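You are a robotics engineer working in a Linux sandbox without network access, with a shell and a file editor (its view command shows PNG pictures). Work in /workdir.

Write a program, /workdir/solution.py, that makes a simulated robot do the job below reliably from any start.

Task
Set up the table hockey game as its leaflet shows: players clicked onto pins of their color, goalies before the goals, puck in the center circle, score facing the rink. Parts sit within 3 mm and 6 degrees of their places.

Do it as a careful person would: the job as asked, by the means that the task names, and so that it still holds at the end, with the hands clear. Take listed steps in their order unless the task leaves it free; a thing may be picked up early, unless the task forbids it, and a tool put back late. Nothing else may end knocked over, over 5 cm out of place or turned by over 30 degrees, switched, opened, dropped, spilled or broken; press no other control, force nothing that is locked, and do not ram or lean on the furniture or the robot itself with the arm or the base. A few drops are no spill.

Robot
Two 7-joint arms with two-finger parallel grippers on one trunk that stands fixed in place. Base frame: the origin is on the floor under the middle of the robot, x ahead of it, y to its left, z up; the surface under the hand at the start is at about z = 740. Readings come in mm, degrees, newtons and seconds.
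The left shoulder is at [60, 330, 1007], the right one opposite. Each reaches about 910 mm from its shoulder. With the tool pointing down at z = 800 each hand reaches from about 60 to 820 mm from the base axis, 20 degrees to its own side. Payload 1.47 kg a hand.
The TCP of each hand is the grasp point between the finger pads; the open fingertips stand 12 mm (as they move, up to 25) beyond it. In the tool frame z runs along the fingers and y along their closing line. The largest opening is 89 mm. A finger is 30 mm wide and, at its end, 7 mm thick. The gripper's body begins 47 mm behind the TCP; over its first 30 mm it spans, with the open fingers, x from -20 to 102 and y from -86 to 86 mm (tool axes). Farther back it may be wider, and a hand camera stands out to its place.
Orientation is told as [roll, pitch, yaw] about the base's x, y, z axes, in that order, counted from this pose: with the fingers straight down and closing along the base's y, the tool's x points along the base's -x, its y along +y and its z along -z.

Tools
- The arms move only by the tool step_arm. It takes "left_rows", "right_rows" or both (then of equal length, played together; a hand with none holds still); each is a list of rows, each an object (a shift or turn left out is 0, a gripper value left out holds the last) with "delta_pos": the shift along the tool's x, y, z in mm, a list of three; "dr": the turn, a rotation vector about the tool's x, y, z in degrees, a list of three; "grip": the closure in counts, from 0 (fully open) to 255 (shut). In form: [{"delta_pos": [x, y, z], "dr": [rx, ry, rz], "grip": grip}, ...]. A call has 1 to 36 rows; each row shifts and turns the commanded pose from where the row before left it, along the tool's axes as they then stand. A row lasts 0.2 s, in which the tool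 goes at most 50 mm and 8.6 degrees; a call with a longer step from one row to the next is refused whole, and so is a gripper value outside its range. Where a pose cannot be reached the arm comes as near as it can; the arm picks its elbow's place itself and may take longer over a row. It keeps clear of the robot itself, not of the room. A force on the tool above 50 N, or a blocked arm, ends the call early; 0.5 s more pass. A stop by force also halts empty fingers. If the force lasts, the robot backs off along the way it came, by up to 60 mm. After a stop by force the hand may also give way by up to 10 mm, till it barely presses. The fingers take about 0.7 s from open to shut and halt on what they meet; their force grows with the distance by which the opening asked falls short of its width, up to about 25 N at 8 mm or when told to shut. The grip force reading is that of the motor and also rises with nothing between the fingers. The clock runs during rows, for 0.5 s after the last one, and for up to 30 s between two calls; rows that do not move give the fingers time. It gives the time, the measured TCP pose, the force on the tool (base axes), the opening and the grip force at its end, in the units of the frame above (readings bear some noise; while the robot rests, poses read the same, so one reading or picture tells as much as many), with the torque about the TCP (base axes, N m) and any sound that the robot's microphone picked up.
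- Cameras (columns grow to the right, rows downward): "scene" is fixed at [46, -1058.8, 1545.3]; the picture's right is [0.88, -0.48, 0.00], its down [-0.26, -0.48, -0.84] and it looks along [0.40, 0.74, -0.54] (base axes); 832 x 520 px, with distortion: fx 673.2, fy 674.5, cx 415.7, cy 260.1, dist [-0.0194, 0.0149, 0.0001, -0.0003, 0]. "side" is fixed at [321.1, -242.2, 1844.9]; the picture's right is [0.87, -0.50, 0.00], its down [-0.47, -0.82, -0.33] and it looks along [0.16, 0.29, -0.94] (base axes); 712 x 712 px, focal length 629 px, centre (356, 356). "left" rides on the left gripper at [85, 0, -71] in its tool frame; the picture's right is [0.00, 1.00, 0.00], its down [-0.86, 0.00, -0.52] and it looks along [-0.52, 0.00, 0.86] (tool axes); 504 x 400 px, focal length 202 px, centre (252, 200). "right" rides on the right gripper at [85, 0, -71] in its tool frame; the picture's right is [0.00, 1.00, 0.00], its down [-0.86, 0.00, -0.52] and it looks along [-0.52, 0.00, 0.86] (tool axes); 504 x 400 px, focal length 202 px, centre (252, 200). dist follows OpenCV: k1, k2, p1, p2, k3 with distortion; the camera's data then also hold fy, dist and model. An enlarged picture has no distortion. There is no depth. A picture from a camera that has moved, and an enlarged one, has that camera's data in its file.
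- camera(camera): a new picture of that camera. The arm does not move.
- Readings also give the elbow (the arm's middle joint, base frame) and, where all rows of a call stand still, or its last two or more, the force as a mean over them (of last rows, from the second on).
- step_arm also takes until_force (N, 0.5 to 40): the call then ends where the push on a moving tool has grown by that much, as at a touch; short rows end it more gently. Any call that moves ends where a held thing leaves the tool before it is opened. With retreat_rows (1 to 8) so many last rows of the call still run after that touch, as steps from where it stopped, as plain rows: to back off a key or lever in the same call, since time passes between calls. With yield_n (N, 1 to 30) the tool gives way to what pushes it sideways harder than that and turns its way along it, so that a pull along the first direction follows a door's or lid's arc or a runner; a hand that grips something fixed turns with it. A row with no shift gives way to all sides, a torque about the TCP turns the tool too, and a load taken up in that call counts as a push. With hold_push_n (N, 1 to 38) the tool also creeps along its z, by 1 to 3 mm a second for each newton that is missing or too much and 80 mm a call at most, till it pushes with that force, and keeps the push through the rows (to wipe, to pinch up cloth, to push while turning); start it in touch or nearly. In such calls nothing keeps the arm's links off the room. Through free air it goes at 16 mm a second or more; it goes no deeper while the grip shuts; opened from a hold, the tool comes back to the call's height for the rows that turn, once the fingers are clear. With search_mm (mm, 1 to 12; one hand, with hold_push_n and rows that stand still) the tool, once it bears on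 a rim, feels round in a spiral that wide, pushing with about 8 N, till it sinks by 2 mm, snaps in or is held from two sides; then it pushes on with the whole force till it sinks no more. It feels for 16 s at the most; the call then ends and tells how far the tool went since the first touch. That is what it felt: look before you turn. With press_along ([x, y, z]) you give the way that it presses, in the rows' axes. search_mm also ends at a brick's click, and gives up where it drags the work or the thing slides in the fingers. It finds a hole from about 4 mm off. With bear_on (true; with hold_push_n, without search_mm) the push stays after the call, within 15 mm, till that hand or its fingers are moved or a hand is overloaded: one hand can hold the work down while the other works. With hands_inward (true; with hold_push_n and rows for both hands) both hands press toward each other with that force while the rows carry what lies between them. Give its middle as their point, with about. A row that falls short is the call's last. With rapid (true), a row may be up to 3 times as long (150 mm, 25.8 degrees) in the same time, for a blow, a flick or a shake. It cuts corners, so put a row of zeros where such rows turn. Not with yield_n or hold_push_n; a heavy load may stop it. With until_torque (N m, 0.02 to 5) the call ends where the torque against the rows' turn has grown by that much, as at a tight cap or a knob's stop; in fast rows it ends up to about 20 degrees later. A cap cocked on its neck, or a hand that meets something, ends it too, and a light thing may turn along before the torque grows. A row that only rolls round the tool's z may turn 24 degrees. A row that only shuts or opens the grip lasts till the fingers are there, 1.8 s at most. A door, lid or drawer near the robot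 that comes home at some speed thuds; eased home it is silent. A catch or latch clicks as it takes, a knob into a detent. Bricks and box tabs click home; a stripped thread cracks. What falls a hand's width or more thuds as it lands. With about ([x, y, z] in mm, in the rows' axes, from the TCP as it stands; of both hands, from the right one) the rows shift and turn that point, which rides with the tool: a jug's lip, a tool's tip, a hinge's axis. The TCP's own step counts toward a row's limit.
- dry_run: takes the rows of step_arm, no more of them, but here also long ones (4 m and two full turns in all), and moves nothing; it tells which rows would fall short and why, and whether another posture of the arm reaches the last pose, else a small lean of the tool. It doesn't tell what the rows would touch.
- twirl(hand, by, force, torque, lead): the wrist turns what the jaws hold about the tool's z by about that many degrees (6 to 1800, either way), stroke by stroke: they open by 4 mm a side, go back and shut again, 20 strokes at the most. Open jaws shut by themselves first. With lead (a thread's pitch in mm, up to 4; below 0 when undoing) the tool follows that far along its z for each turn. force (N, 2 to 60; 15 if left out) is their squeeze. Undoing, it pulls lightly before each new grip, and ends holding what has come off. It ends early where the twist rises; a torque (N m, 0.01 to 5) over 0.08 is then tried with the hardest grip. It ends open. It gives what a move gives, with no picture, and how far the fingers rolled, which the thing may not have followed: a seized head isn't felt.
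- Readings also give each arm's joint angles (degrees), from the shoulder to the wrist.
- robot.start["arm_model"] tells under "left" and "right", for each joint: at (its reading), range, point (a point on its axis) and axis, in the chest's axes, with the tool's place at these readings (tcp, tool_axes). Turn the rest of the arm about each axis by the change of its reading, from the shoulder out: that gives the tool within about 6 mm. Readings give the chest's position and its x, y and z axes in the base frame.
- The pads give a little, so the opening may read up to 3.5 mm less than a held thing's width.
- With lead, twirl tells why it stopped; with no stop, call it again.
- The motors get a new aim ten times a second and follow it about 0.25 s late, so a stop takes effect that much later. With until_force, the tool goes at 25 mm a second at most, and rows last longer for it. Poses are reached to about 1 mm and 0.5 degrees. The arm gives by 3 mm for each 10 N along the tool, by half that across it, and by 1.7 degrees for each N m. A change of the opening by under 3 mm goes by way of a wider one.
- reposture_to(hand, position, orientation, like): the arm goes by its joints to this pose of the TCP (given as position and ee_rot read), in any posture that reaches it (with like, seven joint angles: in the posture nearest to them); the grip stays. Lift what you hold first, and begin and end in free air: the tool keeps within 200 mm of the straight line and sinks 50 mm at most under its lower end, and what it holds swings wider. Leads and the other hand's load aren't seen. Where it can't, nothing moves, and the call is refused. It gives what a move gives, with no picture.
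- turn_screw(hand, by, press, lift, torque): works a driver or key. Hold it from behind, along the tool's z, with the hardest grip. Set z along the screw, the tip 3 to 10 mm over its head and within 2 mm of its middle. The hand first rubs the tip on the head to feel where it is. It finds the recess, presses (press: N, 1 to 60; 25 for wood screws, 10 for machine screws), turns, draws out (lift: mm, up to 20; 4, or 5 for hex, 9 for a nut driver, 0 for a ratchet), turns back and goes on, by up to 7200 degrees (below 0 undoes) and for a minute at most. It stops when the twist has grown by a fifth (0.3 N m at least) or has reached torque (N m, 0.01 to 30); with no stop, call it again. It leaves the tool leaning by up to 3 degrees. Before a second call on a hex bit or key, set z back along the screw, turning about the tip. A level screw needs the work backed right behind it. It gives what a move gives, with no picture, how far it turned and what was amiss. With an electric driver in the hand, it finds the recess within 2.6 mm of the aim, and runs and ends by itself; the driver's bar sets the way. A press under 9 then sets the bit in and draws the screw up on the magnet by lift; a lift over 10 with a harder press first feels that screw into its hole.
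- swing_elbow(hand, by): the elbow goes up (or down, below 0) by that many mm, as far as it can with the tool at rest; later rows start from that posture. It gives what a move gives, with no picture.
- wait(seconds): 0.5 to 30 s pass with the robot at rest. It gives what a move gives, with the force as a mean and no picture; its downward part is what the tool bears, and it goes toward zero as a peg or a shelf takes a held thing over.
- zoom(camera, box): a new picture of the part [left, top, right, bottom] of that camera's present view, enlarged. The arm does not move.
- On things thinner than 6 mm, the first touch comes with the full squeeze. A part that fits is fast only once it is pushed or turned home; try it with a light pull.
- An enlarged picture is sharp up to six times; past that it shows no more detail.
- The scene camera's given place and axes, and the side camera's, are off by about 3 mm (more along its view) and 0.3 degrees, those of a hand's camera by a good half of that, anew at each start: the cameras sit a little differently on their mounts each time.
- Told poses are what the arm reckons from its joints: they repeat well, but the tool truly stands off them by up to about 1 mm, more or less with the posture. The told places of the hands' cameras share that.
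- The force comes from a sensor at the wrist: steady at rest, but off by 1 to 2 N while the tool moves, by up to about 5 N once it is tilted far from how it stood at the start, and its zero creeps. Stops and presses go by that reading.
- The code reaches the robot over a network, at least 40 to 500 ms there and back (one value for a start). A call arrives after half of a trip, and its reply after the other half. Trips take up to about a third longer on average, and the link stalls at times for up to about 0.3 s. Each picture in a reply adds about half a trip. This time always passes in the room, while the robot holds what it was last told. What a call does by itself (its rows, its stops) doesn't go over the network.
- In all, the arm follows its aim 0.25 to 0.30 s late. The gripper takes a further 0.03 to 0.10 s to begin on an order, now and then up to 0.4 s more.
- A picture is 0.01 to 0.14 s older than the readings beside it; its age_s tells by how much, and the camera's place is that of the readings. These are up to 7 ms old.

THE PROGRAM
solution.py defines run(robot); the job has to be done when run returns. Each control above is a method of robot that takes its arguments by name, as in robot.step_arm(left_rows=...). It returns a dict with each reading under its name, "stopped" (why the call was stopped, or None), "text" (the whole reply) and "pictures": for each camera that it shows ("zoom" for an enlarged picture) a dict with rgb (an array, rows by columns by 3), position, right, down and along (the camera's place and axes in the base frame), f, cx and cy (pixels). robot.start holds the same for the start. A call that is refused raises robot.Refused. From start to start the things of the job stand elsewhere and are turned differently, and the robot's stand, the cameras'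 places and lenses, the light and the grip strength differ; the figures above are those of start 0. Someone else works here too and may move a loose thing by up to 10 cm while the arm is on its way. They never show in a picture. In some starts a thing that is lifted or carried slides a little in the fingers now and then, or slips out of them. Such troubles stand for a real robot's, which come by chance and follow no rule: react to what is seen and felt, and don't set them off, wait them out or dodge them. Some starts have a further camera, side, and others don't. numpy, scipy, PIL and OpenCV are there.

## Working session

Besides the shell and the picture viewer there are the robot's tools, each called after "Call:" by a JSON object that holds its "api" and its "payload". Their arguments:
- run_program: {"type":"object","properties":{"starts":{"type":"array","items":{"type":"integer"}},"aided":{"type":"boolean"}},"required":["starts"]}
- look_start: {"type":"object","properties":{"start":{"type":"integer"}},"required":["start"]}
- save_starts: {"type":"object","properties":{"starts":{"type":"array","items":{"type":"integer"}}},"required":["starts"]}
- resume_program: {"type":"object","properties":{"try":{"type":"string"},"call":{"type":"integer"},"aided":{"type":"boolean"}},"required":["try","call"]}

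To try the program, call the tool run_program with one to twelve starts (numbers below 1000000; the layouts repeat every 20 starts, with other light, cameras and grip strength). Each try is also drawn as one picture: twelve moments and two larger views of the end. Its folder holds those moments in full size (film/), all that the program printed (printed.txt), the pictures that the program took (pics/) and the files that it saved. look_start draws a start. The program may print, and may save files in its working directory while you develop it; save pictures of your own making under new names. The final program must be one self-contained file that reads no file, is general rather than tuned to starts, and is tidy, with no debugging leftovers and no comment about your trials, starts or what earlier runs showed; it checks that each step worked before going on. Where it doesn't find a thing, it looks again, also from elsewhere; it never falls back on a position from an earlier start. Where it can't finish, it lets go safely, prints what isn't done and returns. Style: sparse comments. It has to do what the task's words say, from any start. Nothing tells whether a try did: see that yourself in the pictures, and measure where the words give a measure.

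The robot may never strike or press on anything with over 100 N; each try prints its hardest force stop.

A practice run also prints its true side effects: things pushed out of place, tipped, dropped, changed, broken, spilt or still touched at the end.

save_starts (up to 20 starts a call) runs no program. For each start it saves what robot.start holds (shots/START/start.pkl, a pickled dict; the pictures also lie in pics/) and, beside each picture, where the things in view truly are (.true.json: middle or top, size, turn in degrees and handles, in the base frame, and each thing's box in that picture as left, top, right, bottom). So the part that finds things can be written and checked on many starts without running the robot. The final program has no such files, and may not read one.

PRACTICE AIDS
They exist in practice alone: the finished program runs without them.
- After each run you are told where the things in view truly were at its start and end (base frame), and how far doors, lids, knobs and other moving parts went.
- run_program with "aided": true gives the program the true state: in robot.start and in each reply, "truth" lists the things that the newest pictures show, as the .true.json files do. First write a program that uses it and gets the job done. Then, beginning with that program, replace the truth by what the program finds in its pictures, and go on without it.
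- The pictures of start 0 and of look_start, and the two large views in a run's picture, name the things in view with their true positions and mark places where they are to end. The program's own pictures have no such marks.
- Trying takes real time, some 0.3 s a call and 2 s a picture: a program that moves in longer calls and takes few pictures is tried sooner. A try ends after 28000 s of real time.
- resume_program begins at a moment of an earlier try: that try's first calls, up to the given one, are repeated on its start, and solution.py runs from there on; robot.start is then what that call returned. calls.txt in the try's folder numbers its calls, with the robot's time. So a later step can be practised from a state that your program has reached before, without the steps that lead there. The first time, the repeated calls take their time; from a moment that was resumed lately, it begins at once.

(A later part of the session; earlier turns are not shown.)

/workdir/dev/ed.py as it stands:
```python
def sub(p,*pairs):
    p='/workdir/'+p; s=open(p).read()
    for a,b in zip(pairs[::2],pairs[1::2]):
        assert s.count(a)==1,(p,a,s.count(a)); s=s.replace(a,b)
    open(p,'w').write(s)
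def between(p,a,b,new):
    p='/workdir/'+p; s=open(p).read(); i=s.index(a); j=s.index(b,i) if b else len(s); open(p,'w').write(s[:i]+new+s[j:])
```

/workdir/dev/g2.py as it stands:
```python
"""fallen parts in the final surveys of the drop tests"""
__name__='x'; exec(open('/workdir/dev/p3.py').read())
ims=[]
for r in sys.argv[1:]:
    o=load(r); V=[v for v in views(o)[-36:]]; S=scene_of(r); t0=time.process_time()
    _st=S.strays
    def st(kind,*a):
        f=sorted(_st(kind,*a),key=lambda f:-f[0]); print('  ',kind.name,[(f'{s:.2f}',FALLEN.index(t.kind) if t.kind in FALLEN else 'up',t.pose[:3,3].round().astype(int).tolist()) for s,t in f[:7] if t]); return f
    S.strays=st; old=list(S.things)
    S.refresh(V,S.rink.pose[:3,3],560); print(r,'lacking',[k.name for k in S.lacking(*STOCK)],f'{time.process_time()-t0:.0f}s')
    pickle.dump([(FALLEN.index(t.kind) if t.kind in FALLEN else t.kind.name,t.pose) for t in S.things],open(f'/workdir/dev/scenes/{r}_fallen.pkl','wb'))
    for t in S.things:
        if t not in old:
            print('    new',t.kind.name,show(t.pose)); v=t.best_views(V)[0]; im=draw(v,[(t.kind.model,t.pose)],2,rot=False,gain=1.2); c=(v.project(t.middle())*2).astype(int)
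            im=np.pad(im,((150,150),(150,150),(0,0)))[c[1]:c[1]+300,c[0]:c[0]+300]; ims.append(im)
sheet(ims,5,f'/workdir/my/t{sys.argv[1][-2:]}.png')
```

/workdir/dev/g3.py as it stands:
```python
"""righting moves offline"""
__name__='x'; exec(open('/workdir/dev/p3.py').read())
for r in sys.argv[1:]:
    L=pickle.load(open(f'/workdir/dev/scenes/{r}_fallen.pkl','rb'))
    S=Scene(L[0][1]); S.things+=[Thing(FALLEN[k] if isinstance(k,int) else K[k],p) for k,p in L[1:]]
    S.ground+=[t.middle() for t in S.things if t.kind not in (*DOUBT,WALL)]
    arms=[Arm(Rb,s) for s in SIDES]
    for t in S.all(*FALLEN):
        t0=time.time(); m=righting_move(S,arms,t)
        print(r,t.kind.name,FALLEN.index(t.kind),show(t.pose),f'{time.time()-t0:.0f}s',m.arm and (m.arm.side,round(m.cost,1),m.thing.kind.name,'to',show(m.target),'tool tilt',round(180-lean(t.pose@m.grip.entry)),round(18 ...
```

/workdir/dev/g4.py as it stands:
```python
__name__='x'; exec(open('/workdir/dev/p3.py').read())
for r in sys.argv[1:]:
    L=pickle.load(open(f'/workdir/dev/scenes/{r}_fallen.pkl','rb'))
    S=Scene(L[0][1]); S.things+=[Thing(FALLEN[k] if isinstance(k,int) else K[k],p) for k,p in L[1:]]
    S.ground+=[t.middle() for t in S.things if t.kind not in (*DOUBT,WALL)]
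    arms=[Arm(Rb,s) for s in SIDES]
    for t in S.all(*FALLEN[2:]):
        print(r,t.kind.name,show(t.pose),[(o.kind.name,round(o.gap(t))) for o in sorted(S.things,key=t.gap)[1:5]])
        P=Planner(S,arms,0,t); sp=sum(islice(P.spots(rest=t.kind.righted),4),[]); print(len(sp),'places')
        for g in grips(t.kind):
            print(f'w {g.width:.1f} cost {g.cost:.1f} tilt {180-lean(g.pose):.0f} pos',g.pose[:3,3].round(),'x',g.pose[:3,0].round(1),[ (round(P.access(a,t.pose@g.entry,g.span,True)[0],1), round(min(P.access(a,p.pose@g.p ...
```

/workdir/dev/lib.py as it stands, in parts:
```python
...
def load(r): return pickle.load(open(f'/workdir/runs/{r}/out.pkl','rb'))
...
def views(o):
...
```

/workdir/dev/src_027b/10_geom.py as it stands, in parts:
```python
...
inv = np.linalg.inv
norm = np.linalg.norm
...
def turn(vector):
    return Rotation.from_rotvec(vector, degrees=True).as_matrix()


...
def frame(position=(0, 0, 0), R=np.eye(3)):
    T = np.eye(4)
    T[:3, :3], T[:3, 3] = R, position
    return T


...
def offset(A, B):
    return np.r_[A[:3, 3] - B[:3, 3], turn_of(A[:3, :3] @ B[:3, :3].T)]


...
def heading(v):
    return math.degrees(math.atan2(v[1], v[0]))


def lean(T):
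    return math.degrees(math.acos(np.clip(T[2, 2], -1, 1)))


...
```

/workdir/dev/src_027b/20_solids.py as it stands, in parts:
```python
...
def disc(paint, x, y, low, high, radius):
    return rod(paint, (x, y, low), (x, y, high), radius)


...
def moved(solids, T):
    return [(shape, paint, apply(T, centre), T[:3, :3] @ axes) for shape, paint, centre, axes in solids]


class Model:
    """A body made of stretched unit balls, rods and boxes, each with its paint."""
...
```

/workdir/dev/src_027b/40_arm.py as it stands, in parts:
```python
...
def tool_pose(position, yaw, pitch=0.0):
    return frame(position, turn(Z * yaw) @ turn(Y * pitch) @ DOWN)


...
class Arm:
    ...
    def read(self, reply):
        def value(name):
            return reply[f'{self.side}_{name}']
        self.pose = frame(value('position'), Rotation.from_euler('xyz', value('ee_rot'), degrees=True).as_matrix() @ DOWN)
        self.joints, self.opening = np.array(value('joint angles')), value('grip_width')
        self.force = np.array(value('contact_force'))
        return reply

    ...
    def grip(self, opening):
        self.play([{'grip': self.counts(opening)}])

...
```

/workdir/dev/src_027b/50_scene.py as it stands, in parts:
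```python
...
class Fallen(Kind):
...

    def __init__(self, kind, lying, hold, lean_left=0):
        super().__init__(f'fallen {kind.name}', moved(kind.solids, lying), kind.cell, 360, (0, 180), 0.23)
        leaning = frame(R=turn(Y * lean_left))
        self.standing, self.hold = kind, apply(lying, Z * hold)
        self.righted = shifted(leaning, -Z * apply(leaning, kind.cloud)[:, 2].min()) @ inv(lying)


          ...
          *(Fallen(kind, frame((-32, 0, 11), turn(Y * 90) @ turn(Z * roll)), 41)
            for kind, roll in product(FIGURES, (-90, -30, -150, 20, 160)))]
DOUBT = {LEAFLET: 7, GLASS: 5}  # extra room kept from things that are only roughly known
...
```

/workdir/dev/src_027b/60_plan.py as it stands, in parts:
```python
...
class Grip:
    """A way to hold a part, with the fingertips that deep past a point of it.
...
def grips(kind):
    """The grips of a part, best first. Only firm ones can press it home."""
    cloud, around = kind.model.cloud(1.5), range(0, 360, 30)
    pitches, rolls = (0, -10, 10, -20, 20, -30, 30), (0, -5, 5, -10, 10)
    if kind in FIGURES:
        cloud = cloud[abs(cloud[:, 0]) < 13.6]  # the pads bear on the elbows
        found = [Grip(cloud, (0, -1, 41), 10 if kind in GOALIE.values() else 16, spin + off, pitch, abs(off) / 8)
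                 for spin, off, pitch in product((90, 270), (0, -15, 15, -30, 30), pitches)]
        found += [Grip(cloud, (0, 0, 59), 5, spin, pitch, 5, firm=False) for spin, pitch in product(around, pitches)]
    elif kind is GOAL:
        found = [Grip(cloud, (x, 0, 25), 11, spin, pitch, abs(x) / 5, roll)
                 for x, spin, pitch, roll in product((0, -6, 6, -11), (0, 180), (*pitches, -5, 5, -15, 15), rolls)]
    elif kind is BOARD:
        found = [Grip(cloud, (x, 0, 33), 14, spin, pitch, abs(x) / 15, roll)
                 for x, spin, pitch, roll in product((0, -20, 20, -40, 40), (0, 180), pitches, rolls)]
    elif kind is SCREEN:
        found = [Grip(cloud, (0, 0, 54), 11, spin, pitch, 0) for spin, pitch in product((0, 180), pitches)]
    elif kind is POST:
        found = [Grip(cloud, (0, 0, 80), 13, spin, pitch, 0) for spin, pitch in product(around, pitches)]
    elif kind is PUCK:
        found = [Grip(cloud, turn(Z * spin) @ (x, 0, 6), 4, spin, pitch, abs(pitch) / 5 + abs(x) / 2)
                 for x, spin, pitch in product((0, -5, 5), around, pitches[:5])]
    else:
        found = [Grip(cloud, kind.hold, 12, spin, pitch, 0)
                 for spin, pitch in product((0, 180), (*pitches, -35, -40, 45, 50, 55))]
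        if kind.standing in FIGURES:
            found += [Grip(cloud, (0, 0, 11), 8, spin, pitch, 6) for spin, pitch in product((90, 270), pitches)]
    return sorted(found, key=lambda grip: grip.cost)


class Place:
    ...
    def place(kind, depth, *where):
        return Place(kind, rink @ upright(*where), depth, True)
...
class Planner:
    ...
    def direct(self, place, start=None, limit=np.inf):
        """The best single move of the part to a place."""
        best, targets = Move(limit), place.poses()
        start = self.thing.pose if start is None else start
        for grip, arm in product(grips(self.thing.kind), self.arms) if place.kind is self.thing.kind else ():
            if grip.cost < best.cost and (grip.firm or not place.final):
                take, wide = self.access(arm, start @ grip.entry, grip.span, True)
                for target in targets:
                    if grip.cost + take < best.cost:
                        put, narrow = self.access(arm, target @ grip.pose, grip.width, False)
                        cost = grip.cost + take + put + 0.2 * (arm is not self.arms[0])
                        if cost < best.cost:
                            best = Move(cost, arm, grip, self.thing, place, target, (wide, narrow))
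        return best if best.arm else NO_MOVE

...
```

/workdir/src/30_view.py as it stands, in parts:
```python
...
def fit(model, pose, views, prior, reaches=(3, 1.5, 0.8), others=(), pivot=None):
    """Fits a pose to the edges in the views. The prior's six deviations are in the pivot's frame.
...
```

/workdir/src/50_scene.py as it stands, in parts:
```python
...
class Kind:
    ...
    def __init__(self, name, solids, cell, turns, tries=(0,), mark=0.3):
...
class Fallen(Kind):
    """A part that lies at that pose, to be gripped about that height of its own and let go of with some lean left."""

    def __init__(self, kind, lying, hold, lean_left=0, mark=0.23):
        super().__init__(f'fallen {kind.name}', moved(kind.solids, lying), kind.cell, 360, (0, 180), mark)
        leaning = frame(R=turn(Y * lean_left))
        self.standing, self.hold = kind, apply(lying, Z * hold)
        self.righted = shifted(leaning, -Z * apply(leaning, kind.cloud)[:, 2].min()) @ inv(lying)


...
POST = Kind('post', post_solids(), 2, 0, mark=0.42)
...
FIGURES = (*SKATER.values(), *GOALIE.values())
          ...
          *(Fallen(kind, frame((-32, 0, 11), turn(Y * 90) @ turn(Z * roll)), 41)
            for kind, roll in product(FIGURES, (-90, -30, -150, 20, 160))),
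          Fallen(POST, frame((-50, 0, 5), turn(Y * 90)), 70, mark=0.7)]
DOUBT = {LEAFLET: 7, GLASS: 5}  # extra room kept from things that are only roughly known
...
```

View /workdir/my/t.png

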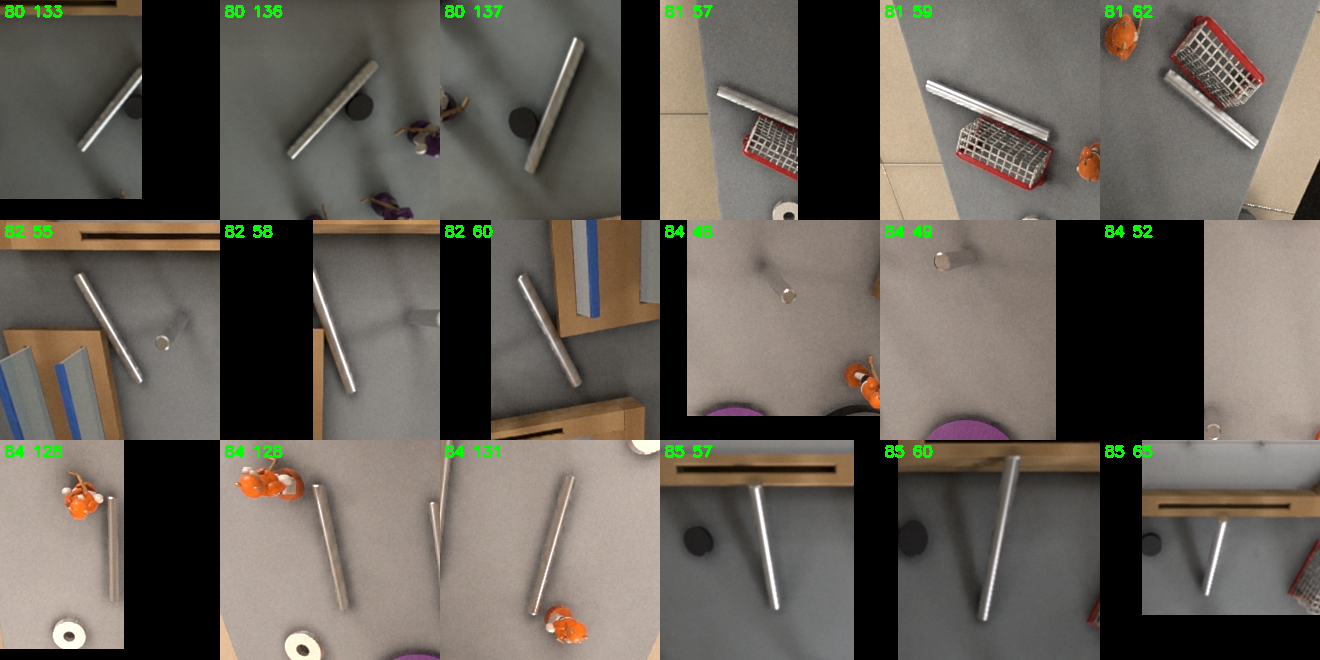

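```bash
cd /workdir; export OMP_NUM_THREADS=1 OPENBLAS_NUM_THREADS=1
python3 - <<'E'
exec(open('/workdir/dev/ed.py').read())
p='src/50_scene.py'
sub(p,"""    def __init__(self, kind, lying, hold, lean_left=0, mark=0.23):
        super().__init__(f'fallen {kind.name}', moved(kind.solids, lying), kind.cell, 360, (0, 180), mark)""","""    def __init__(self, kind, lying, hold, lean_left=0):
        super().__init__(f'fallen {kind.name}', moved(kind.solids, lying), kind.cell, 360, (0, 180), 0.23)""")
sub(p,"""            for kind, roll in product(FIGURES, (-90, -30, -150, 20, 160))),
          Fallen(POST, frame((-50, 0, 5), turn(Y * 90)), 70, mark=0.7)]""","""            for kind, roll in product(FIGURES, (-90, -30, -150, 20, 160)))]""")
E
ls dev/scenes/*fallen*; python3 dev/g2.py 027_start75 2>&1 | cut -c1-250; python3 dev/g3.py 025_start46 027_start75
```

```text
dev/scenes/025_start42_fallen.pkl
dev/scenes/025_start43_fallen.pkl
dev/scenes/025_start46_fallen.pkl
dev/scenes/025_start52_fallen.pkl
   goal [('0.09', 'up', [526, -92, 756]), ('0.07', 0, [488, -246, 756]), ('0.06', 0, [530, -102, 756]), ('0.06', 1, [458, -291, 756]), ('0.05', 1, [544, -102, 756]), ('0.04', 'up', [473, -296, 756]), ('0.02', 0, [839, -100, 740])]
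   purple skater [('0.25', 4, [324, -58, 740]), ('0.25', 5, [324, -58, 740]), ('0.25', 3, [324, -58, 740]), ('0.24', 3, [317, -43, 740]), ('0.23', 6, [321, -60, 740]), ('0.23', 2, [324, -58, 740]), ('0.22', 5, [313, -45, 740])]
   purple goalie [('0.10', 15, [395, -127, 756]), ('0.09', 13, [393, -161, 756]), ('0.09', 14, [381, -130, 756]), ('0.09', 16, [385, -128, 756]), ('0.09', 16, [297, -13, 740]), ('0.09', 14, [391, -181, 756]), ('0.08', 13, [383, -178, 756])]
027_start75 lacking ['goal', 'purple skater', 'purple goalie'] 189s
    new fallen purple skater [323.52 -58.15 740.03] yaw -60.30 lean 0.00
025_start46 fallen goal 0 [ 513.11 -366.68  740.38] yaw -111.36 lean 0.00 2s ('right', np.float64(9.4), 'fallen goal', 'to', '[542.06 -23.24 755.99] yaw -89.97 lean 0.00', 'tool tilt', 0, 0, 'w', np.float64(69.3), (85, 79))
025_start46 fallen purple skater 2 [374.48 143.79 739.93] yaw 63.45 lean 0.00 4s None
027_start75 fallen purple skater 4 [323.52 -58.15 740.03] yaw -60.30 lean 0.00 3s None
```

View /workdir/my/t75.png

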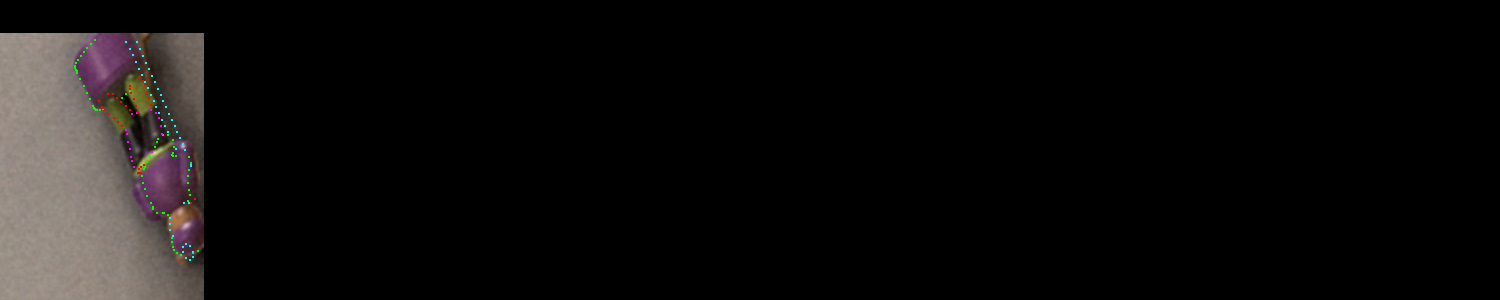

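```bash
cd /workdir; export OMP_NUM_THREADS=1 OPENBLAS_NUM_THREADS=1
python3 - <<'E'
exec(open('/workdir/dev/ed.py').read())
p='src/60_plan.py'
sub(p,"""            found += [Grip(cloud, (0, 0, 11), 8, spin, pitch, 6) for spin, pitch in product((90, 270), pitches)]
""","""            found += [Grip(cloud, (0, y, 11), 8, spin, pitch, 6, firm=False)
                      for y, spin, pitch in product((0, -8, 8), (90, 270), pitches)]
            found += [Grip(cloud, (-26, 0, 11), 8, spin, pitch, 7, firm=False) for spin, pitch in product(around, pitches)]
""")
sub(p,"(grip.firm or not place.final):","(grip.firm or not place.final and lean(place.pose) < 45):")
E
python3 dev/g3.py 025_start46 027_start75; python3 dev/g4.py 027_start75 | head -3 | cut -c1-200;  python3 dev/g4.py 025_start46 | head -1 | cut -c1-200
```

```text
025_start46 fallen goal 0 [ 513.11 -366.68  740.38] yaw -111.36 lean 0.00 2s ('right', np.float64(9.4), 'fallen goal', 'to', '[542.06 -23.24 755.99] yaw -89.97 lean 0.00', 'tool tilt', 0, 0, 'w', np.float64(69.3), (85, 79))
025_start46 fallen purple skater 2 [374.48 143.79 739.93] yaw 63.45 lean 0.00 2s ('right', np.float64(15.2), 'fallen purple skater', 'to', '[542.65 -18.49 755.99] yaw -29.97 lean 0.00', 'tool tilt', 0, 0, 'w', np.float64(52.9), (69, 63))
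027_start75 fallen purple skater 4 [323.52 -58.15 740.03] yaw -60.30 lean 0.00 2s ('left', np.float64(14.5), 'fallen purple skater', 'to', '[ 492.37 -119.85  756.17] yaw -89.67 lean 0.00', 'tool tilt', 0, 0, 'w', np.float64(49.9), (66, 60))
025_start46 fallen purple skater [374.48 143.79 739.93] yaw 63.45 lean 0.00 [('rink', 4), ('purple goalie', 52), ('purple skater', 120), ('purple skater', 171)]Traceback (most recent call last):
  File "/workdir/dev/g4.py", line 8, in <module>
    print(r,t.kind.name,show(t.pose),[(o.kind.name,round(o.gap(t))) for o in sorted(S.things,key=t.gap)[1:5]])
                                                   ~~~~~^^^^^^^^^^
OverflowError: cannot convert float infinity to integer
```

```bash
cd /workdir; export OMP_NUM_THREADS=1 OPENBLAS_NUM_THREADS=1; cat dev/y2.py; python3 dev/y2.py 2>&1 | tail -40; awk 'length>120{print FILENAME": "FNR": "length}' src/*.py; python3 -m pyflakes solution.py 2>&1 | head
```

```text
"""puck accuracy"""
import re,sys,glob,pickle,numpy as np
np.set_printoptions(precision=1,suppress=True)
def centre(o,n,c0):
    P={}
    for k,_,T in o['truth']:
        if k>=n:
            for x in T:
                p=np.array(x['centre']); d=p[:2]-c0
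                if 'toy goal' == x['name'] and p[2]>770: P['g',d[1]>0]=p[:2]-(0,167*np.sign(d[1]))
                if 'screen' in x['name'] and abs(p[2]-799)<2 and abs(d[0])<5: P['s',d[1]>0]=p[:2]-(0,201.4*np.sign(d[1]))
                if 'post' in x['name'] and abs(p[2]-810)<2 and abs(d[0]-116)<5: P['p',d[1]>0]=p[:2]-(116,40*np.sign(d[1]))
    return np.mean(list(P.values()),0)
for r in sys.argv[1:]:
    try: o=pickle.load(open(f'/workdir/runs/{r}/out.pkl','rb'))
    except Exception: continue
    cur=None
    for l in open(f'/workdir/runs/{r}/trace.txt'):
        t=l[12:].strip(); n=int(l[:4])
        num=lambda s:np.array([float(x) for x in s[s.index('[')+1:s.index(']')].split()])
        if t.startswith('MOVE'):
            m=re.match(r'MOVE (.*) (left|right) cost (\S+).* to (\[.*?\]) yaw (\S+).*depth (\S+).*grip (\[.*?\]) spin (\S+) tilt (\S+) w (\S+)',t)
            cur=dict(side=m[2],to=num(m[4]),yaw=float(m[5])+float(m[8]),tilt=float(m[9]),R=[]) if m and m[1]=='puck' else None
        elif cur is None: continue
        elif t.startswith('fit measure_load'): cur['H']=num(t)
        elif t.startswith('fit measure_rink'):
            cur['R'].append(num(t)[:2])
            if 'V' in cur:
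                T=[x for k,_,T in o['truth'] if k>=n for x in T if 'puck' in x['name']]
                if T:
                    c=np.array(T[0]['centre'][:2]); true=centre(o,n,cur['to'][:2]); e=c-true
                    a=np.radians(cur['yaw']); loc=lambda v:np.array([[np.cos(a),np.sin(a)],[-np.sin(a),np.cos(a)]])@v
                    R=cur['R']; seen=cur['V']-R[-1]
                    print(r,cur['side'][0],f"yaw {cur['yaw']%360:3.0f} t{cur['tilt']:.0f} H",cur['H'][[0,1,2,4]],'R',R[-2],'seen',seen,'true',e,'| local seen',loc(seen),'true',loc(e))
                cur=None
        elif t.startswith('fit verify'): cur['V']=num(t)[:2]
src/25_models.py: 47: 122
src/30_view.py: 105: 124
src/40_arm.py: 34: 122
src/40_arm.py: 159: 128
src/50_scene.py: 42: 127
src/50_scene.py: 184: 121
src/60_plan.py: 53: 123
src/60_plan.py: 124: 123
python3.13: No module named pyflakes
```

```bash
cd /workdir; export OMP_NUM_THREADS=1 OPENBLAS_NUM_THREADS=1; python3 dev/y2.py $(cd runs; ls -d 02[4-7]_start*) 2>&1 | sed -E 's/ +/ /g; s/\| local.*//; s/_start/ /' | tail -50
```

```text
024 27 l yaw 60 t0 H [-2.7 0.4 0.8 4.8] R [ 0.3 -1. ] seen [-0.7 -0.5] true [-0.7 -1. ] 
024 37 l yaw 60 t0 H [-2.2 0.6 0.8 6. ] R [1.3 0.1] seen [ 0.9 -0.8] true [0.6 3. ] 
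024 38 r yaw 60 t0 H [-2.4 0.3 0.7 3.5] R [ 1.2 -0.9] seen [-0.1 -1.1] true [-1. -1.2] 
024 39 r yaw 61 t0 H [-2.5 0.4 0.4 2.3] R [1.2 0.6] seen [ 0.2 -1.4] true [ 0.3 -2. ] 
024 41 l yaw 60 t0 H [-2.5 -0.1 1.1 3.9] R [ 0.2 -0.6] seen [ 0.1 -0.8] true [ 0.2 -1.7] 
024 49 r yaw 90 t0 H [-0.7 0.8 0.5 0.6] R [-0.9 0. ] seen [ 0.4 -0.3] true [ 0. -1.] 
024 53 l yaw 90 t0 H [-2. -0. 1.1 2.7] R [-1.2 0.4] seen [ 0.1 -0.9] true [-0.2 -0.5] 
024 54 r yaw 270 t0 H [-1.9 -0.8 0.7 5.6] R [-0.4 -0.2] seen [1.3 0.3] true [ 0.8 -0.3] 
024 56 r yaw 270 t0 H [-1.9 -0.8 0.7 4.4] R [-0.4 -0. ] seen [ 0.9 -0.1] true [ 0.5 -0.5] 
025 37 l yaw 60 t0 H [-3.6 0.7 0.6 3.7] R [1.5 0.4] seen [ 0.1 -1.5] true [ 0. -1.7] 
025 41 l yaw 90 t0 H [-1.1 0.4 0.7 3.3] R [-1.1 -0.4] seen [0.5 0. ] true [0.2 0.5] 
025 55 l yaw 60 t10 H [-1.6 0. 0.9 0.1] R [-0.8 -0.2] seen [-0.8 -0.3] true [-0.8 -0.5] 
025 56 r yaw 270 t0 H [-3.6 -0.5 0.7 3.7] R [ 0.2 -0.1] seen [1.3 1.3] true [0.3 0.3] 
025 57 l yaw 60 t0 H [-2.2 0.3 0.7 4. ] R [0.8 0.6] seen [ 0.3 -0.2] true [ 1. -0.7] 
026 60 l yaw 300 t0 H [-2.2 0.3 0.7 3.8] R [ 2.3 -0.1] seen [ 0. -0.4] true [0.3 0. ] 
026 62 l yaw 60 t0 H [-2.6 0.5 0.3 1.3] R [0.6 0.8] seen [-0.5 -1.8] true [ 0.3 -2. ] 
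026 63 l yaw 60 t10 H [-0.7 0.4 0.9 1.4] R [ 0.1 -0.2] seen [ 0.3 -0.9] true [ 0.3 -0.8] 
026 64 r yaw 270 t0 H [-1.4 -0.8 0.7 4.3] R [0.3 0.1] seen [0.2 0.7] true [0.2 0.3] 
026 65 l yaw 60 t0 H [-1.7 -0.2 0.8 3.8] R [-0.8 -0.9] seen [-1. -1.1] true [-0.7 -2.2] 
026 66 l yaw 60 t0 H [-3.4 0.1 1. 5. ] R [0. 0.3] seen [-0.4 -0.2] true [-0.5 -1. ] 
026 68 r yaw 120 t10 H [-1. -0.4 0.6 1. ] R [-0.6 -0.3] seen [ 0.1 -0. ] true [0. 0.] 
026 70 l yaw 90 t10 H [-0.4 -0. 0.3 -1.2] R [ 1.2 -1.1] seen [ 0.9 -0.8] true [ 0. -1.2] 
026 71 l yaw 60 t0 H [-2.3 -0. 1.1 3.7] R [ 0.2 -0.6] seen [-0.1 -1. ] true [ 0.3 -1.8] 
026 72 l yaw 60 t0 H [-2.5 -0.2 0.9 3.9] R [1. 0.2] seen [-0.9 -0.4] true [-0.8 -0.8] 
027 61 l yaw 60 t0 H [-1.5 -0. 0.8 2.8] R [-0.7 -0.3] seen [-0.3 -1.1] true [ 0.2 -1.8] 
027 67 l yaw 60 t0 H [-2.6 0.1 1. 3.3] R [-1.5 -0.9] seen [-0.1 -0.6] true [ 0.2 -0.8] 
027 69 r yaw 90 t0 H [-2.7 0.4 0.8 3.8] R [-0.2 -0.1] seen [ 0. -0.6] true [-0.7 -1. ] 
027 73 l yaw 90 t0 H [-2.8 0.5 0.6 2.6] R [-0.8 -0. ] seen [ 1.4 -1.3] true [ 0.2 -0.6] 
027 73 l yaw 270 t0 H [-1.7 0.4 0.8 3.7] R [-0.5 -0.8] seen [-1. 0.2] true [-1.8 -0.6] 
027 74 r yaw 90 t0 H [-1.8 0.4 0.6 2.4] R [1. 0.] seen [ 0.7 -1. ] true [-0.2 -0.8] 
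027 76 r yaw 60 t0 H [-0.8 0.4 0.9 6.6] R [ 2. -0.] seen [0.3 1. ] true [0.5 1.2] 
027 77 l yaw 60 t0 H [-3.2 0.2 0.9 4.4] R [ 2. -0.2] seen [0.4 0. ] true [ 0.5 -0.7] 
027 78 r yaw 60 t0 H [-2.2 -0.4 0.8 4.3] R [-0.4 -0.1] seen [-0.5 -0.2] true [-0.7 -0.8] 
```

```bash
cd /workdir; export OMP_NUM_THREADS=1 OPENBLAS_NUM_THREADS=1; grep -n "puck\|RINK MOVED" runs/024_start37/trace.txt | cut -c1-150; cat > dev/y3.py <<'E'
"""puck in hand: other priors"""
exec(open('/workdir/dev/lib.py').read())
import re
def centre(o,n,c0):
    P={}
    for k,_,T in o['truth']:
        if k>=n:
            for x in T:
                p=np.array(x['centre']); d=p[:2]-c0
                if 'toy goal' == x['name'] and p[2]>770: P['g',d[1]>0]=p[:2]-(0,167*np.sign(d[1]))
                if 'screen' in x['name'] and abs(p[2]-799)<2 and abs(d[0])<5: P['s',d[1]>0]=p[:2]-(0,201.4*np.sign(d[1]))
                if 'post' in x['name'] and abs(p[2]-810)<2 and abs(d[0]-116)<5: P['p',d[1]>0]=p[:2]-(116,40*np.sign(d[1]))
    return np.mean(list(P.values()),0)
D=[]
for f in sorted(glob.glob('/workdir/runs/02[4-7]_start*/out.pkl')):
    r=f.split('/')[-2]; o=load(r); F=o['fits']
    if r=='024_start37': continue
    for i,(c,k,n,T0,T1,s) in enumerate(F):
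        if c=='verify' and k=='puck':
            j=max(j for j in range(i) if F[j][0]=='measure_load'); call=o['views'][n]['call']
            T=[x for kk,_,T in o['truth'] if kk>=call for x in T if 'puck' in x['name']]
            if not T: continue
            V=views(dict(o,views=[o['views'][F[j][2]],o['views'][n]]))
            e=np.array(T[0]['centre'][:2])-centre(o,call,T0[:2,3]); D.append((r,V,F[j],F[i],F[i+1],e))
pickle.dump(D,open('/workdir/dev/y3.pkl','wb')); print(len(D))
E
python3 dev/y3.py
```

```text
157: 313  778.6 MOVE puck left cost 0.2 from [718.8 297.4 740.1] yaw 0.0 lean 0.0 to [468.1 -20.9 756.1] yaw 30.4 lean 0.0 depth 0 grip [-0.  0. 27.] 
158: 317  796.0   rec confirm puck v 94 [ 0.1 -1.2  0. ] 1.00
160: 323  810.8   fit measure_load puck v 95 [-2.2  0.6  0.8 -0.2  6.   0. ] 1.00
164: 328  819.4   fit verify puck v 96 [ 1.7 -0.7 -0.4 -0.   0.   0. ] 1.00
269: 522 1262.7   rec refresh puck v 122 [1.3 0.5 0. ] 0.90
292: 580 1364.7   rec refresh puck v 158 [1.7 0.2 0. ] 0.85
32
```

```bash
cd /workdir; export OMP_NUM_THREADS=1 OPENBLAS_NUM_THREADS=1; python3 - <<'E'
import pickle
o=pickle.load(open('/workdir/runs/024_start37/out.pkl','rb'))
last={}
for k,_,T in o['truth']:
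    for x in T:
        if k>300 and any(w in x['name'] for w in ('puck','toy goal','screen','post')) and x['name']!='orange toy goalie' and 'goalie' not in x['name']:
            key=(x['name'],tuple(x['centre']))
            if key not in last: last[key]=k; print(k,key)
E
cat > dev/y4.py <<'E'
exec(open('/workdir/dev/lib.py').read())
D=pickle.load(open('/workdir/dev/y3.pkl','rb'))
def ev(name,model,prior):
    E=[];L=[];H=[]
    for r,V,(c,k,n,T0,T1,s),ver,rk,e in D:
        v=V[0]; pivot=tool_pose(v.tool[:3,3],heading(v.tool[:3,1])-90)
        T,sh=fit(model,T0,[v],prior,pivot=pivot); d=e+(T1-T)[:2,3]; E.append(d); L.append(d@pivot[:2,:2]); H.append(offset(inv(pivot)@T@inv(T0)@pivot,np.eye(4)))
    E,L=np.array(E),np.array(L); print(name,prior,'mean',E.mean(0),'sd',E.std(0),'local',L.mean(0),L.std(0),'rms',np.sqrt((E**2).sum(1).mean()).round(2),'max',norm(E,axis=1).max().round(2),'H',np.mean(H,0))
for h in (10,11,9):
  for rad in (11,10.6):
    M=Model(disc('black',0,0,0,h,rad),1.4)
    for prior in ((2,.3,.4,.3,3,0),(2,.3,.4,.3,.3,0),(2,.3,.1,.1,.1,0)): ev(f'h{h} r{rad}',M,prior)
E
python3 dev/y4.py
```

```text
301 ('toy goal', (470.0, -188.0, 775.0))
301 ('end screen', (631.0, 300.0, 778.0))
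301 ('scoreboard post', (593.0, -369.0, 795.0))
301 ('toy goal', (469.0, 147.0, 775.0))
301 ('end screen', (581.0, 300.0, 778.0))
301 ('scoreboard post', (595.0, -313.0, 795.0))
301 ('toy puck', (719.0, 297.0, 745.0))
320 ('toy puck', (719.0, 296.0, 745.0))
321 ('toy puck', (719.0, 296.0, 789.0))
322 ('toy puck', (469.0, -21.0, 786.0))
324 ('toy puck', (471.0, -20.0, 787.0))
325 ('toy puck', (470.0, -21.0, 762.0))
326 ('toy puck', (470.0, -21.0, 761.0))
334 ('end screen', (631.0, 300.0, 823.0))
335 ('end screen', (467.0, 181.0, 839.0))
336 ('end screen', (467.0, 176.0, 839.0))
337 ('end screen', (468.0, 176.0, 813.0))
338 ('end screen', (467.0, 181.0, 829.0))
340 ('end screen', (469.0, 181.0, 817.0))
341 ('end screen', (469.0, 181.0, 799.0))
350 ('end screen', (581.0, 300.0, 823.0))
351 ('end screen', (472.0, -221.0, 835.0))
352 ('end screen', (471.0, -216.0, 834.0))
353 ('end screen', (472.0, -217.0, 813.0))
354 ('end screen', (472.0, -220.0, 829.0))
356 ('end screen', (470.0, -221.0, 816.0))
357 ('end screen', (470.0, -222.0, 799.0))
368 ('scoreboard post', (593.0, -369.0, 840.0))
369 ('scoreboard post', (584.0, 19.0, 854.0))
371 ('scoreboard post', (585.0, 18.0, 855.0))
372 ('scoreboard post', (585.0, 19.0, 830.0))
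373 ('scoreboard post', (586.0, 18.0, 830.0))
374 ('scoreboard post', (585.0, 14.0, 829.0))
376 ('scoreboard post', (584.0, 12.0, 854.0))
377 ('scoreboard post', (585.0, 13.0, 858.0))
378 ('scoreboard post', (584.0, 15.0, 857.0))
379 ('scoreboard post', (584.0, 14.0, 856.0))
380 ('scoreboard post', (584.0, 13.0, 855.0))
381 ('scoreboard post', (584.0, 15.0, 828.0))
382 ('scoreboard post', (585.0, 15.0, 828.0))
383 ('scoreboard post', (586.0, 36.0, 785.0))
391 ('scoreboard post', (594.0, -313.0, 795.0))
392 ('scoreboard post', (594.0, -314.0, 838.0))
393 ('scoreboard post', (585.0, -59.0, 855.0))
395 ('scoreboard post', (586.0, -61.0, 855.0))
396 ('scoreboard post', (586.0, -62.0, 830.0))
398 ('scoreboard post', (587.0, -65.0, 829.0))
400 ('scoreboard post', (586.0, -67.0, 854.0))
401 ('scoreboard post', (587.0, -65.0, 859.0))
402 ('scoreboard post', (585.0, -64.0, 856.0))
404 ('scoreboard post', (585.0, -65.0, 856.0))
405 ('scoreboard post', (586.0, -65.0, 829.0))
406 ('scoreboard post', (586.0, -66.0, 829.0))
407 ('scoreboard post', (586.0, -74.0, 810.0))
408 ('scoreboard post', (585.0, -76.0, 810.0))
409 ('scoreboard post', (585.0, -75.0, 811.0))
410 ('scoreboard post', (585.0, -75.0, 840.0))
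411 ('scoreboard post', (586.0, -76.0, 869.0))
412 ('scoreboard post', (586.0, -76.0, 868.0))
413 ('scoreboard post', (586.0, -82.0, 870.0))
414 ('scoreboard post', (586.0, -82.0, 808.0))
415 ('scoreboard post', (586.0, -82.0, 807.0))
417 ('scoreboard post', (586.0, -82.0, 837.0))
418 ('scoreboard post', (585.0, -76.0, 869.0))
419 ('scoreboard post', (585.0, -76.0, 868.0))
420 ('scoreboard post', (586.0, -78.0, 868.0))
421 ('scoreboard post', (585.0, -77.0, 810.0))
422 ('scoreboard post', (584.0, -78.0, 810.0))
423 ('scoreboard post', (585.0, -78.0, 810.0))
424 ('scoreboard post', (585.0, -78.0, 840.0))
425 ('scoreboard post', (594.0, -298.0, 854.0))
426 ('scoreboard post', (594.0, -298.0, 855.0))
427 ('scoreboard post', (595.0, -296.0, 855.0))
428 ('scoreboard post', (594.0, -296.0, 792.0))
431 ('scoreboard post', (594.0, -296.0, 823.0))
434 ('scoreboard post', (594.0, -297.0, 855.0))
435 ('scoreboard post', (594.0, -297.0, 792.0))
438 ('scoreboard post', (594.0, -297.0, 823.0))
440 ('scoreboard post', (595.0, -298.0, 854.0))
441 ('scoreboard post', (594.0, -296.0, 855.0))
442 ('scoreboard post', (594.0, -296.0, 791.0))
443 ('scoreboard post', (594.0, -297.0, 791.0))
445 ('scoreboard post', (594.0, -297.0, 821.0))
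446 ('scoreboard post', (595.0, -297.0, 854.0))
453 ('scoreboard post', (594.0, -296.0, 772.0))
454 ('scoreboard post', (596.0, -279.0, 764.0))
h10 r11 (2, 0.3, 0.4, 0.3, 3, 0) mean [-0.06 -0.8 ] sd [0.58 0.77] local [ 0.69 -0.25] [0.78 0.65] rms 1.26 max 2.27 H [-2.07  0.09  0.75 -0.02  3.24  0.  ]
h10 r11 (2, 0.3, 0.4, 0.3, 0.3, 0) mean [-0.24 -1.06] sd [0.6  0.96] local [ 1.16 -0.24] [0.8  0.65] rms 1.57 max 2.9 H [-1.06  0.08  0.99 -0.02  0.1   0.  ]
h10 r11 (2, 0.3, 0.1, 0.1, 0.1, 0) mean [ 0.01 -0.75] sd [0.59 0.67] local [ 0.47 -0.25] [0.79 0.67] rms 1.16 max 2.1 H [-0.33  0.1   0.06 -0.    0.01  0.  ]
h10 r10.6 (2, 0.3, 0.4, 0.3, 3, 0) mean [ 0.07 -0.35] sd [0.58 0.7 ] local [ 0.   -0.21] [0.71 0.62] rms 0.97 max 2.2 H [-0.4   0.05 -0.1  -0.02  1.14  0.  ]
h10 r10.6 (2, 0.3, 0.4, 0.3, 0.3, 0) mean [ 0.02 -0.44] sd [0.57 0.65] local [ 0.14 -0.21] [0.7  0.62] rms 0.97 max 2.17 H [-0.01  0.06 -0.04 -0.02  0.04  0.  ]
h10 r10.6 (2, 0.3, 0.1, 0.1, 0.1, 0) mean [ 0.02 -0.46] sd [0.56 0.71] local [ 0.16 -0.21] [0.76 0.62] rms 1.02 max 2.06 H [-0.02  0.06 -0.   -0.    0.    0.  ]
h11 r11 (2, 0.3, 0.4, 0.3, 3, 0) mean [ 0.25 -0.55] sd [0.68 0.8 ] local [ 0.01 -0.29] [0.94 0.7 ] rms 1.21 max 2.55 H [-2.91  0.13  0.84 -0.04  6.52  0.  ]
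h11 r11 (2, 0.3, 0.4, 0.3, 0.3, 0) mean [-0.16 -1.14] sd [0.62 0.79] local [ 0.87 -0.24] [1.03 0.68] rms 1.53 max 2.78 H [-0.75  0.09  0.81 -0.02  0.04  0.  ]
h11 r11 (2, 0.3, 0.1, 0.1, 0.1, 0) mean [-0.01 -0.95] sd [0.55 0.76] local [ 0.46 -0.24] [1.05 0.65] rms 1.34 max 2.7 H [-0.32  0.09  0.03 -0.    0.    0.  ]
h11 r10.6 (2, 0.3, 0.4, 0.3, 3, 0) mean [ 0.15 -0.24] sd [0.61 0.72] local [-0.24 -0.21] [0.69 0.63] rms 0.98 max 2.37 H [-1.84  0.05  0.53 -0.02  4.7   0.  ]
h11 r10.6 (2, 0.3, 0.4, 0.3, 0.3, 0) mean [-0.03 -0.56] sd [0.55 0.69] local [ 0.23 -0.21] [0.79 0.62] rms 1.05 max 2.26 H [-0.12  0.05  0.63 -0.02  0.08  0.  ]
h11 r10.6 (2, 0.3, 0.1, 0.1, 0.1, 0) mean [ 0.11 -0.4 ] sd [0.58 0.79] local [-0.2  -0.21] [0.82 0.62] rms 1.07 max 2.57 H [ 0.34  0.06  0.05 -0.    0.01  0.  ]
h9 r11 (2, 0.3, 0.4, 0.3, 3, 0) mean [-0.16 -0.91] sd [0.56 0.9 ] local [ 0.97 -0.24] [0.74 0.64] rms 1.41 max 2.51 H [-0.6   0.08  0.24 -0.03 -0.48 -0.  ]
h9 r11 (2, 0.3, 0.4, 0.3, 0.3, 0) mean [-0.13 -0.86] sd [0.57 0.83] local [ 0.91 -0.24] [0.68 0.64] rms 1.33 max 2.41 H [-0.75  0.09  0.19 -0.03 -0.02  0.  ]
h9 r11 (2, 0.3, 0.1, 0.1, 0.1, 0) mean [-0.09 -0.79] sd [0.56 0.82] local [ 0.76 -0.24] [0.76 0.64] rms 1.27 max 2.35 H [-0.62  0.09  0.02 -0.   -0.    0.  ]
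h9 r10.6 (2, 0.3, 0.4, 0.3, 3, 0) mean [-0.01 -0.48] sd [0.55 0.71] local [ 0.24 -0.21] [0.74 0.62] rms 1.02 max 2.05 H [ 1.28  0.05 -0.62 -0.02 -2.92 -0.  ]
h9 r10.6 (2, 0.3, 0.4, 0.3, 0.3, 0) mean [ 0.11 -0.29] sd [0.59 0.65] local [-0.07 -0.21] [0.66 0.62] rms 0.93 max 2.11 H [ 0.26  0.06 -0.8  -0.02 -0.1   0.  ]
h9 r10.6 (2, 0.3, 0.1, 0.1, 0.1, 0) mean [-0.06 -0.55] sd [0.55 0.73] local [ 0.49 -0.2 ] [0.7  0.61] rms 1.07 max 2.02 H [-0.34  0.06 -0.06 -0.   -0.01 -0.  ]
```

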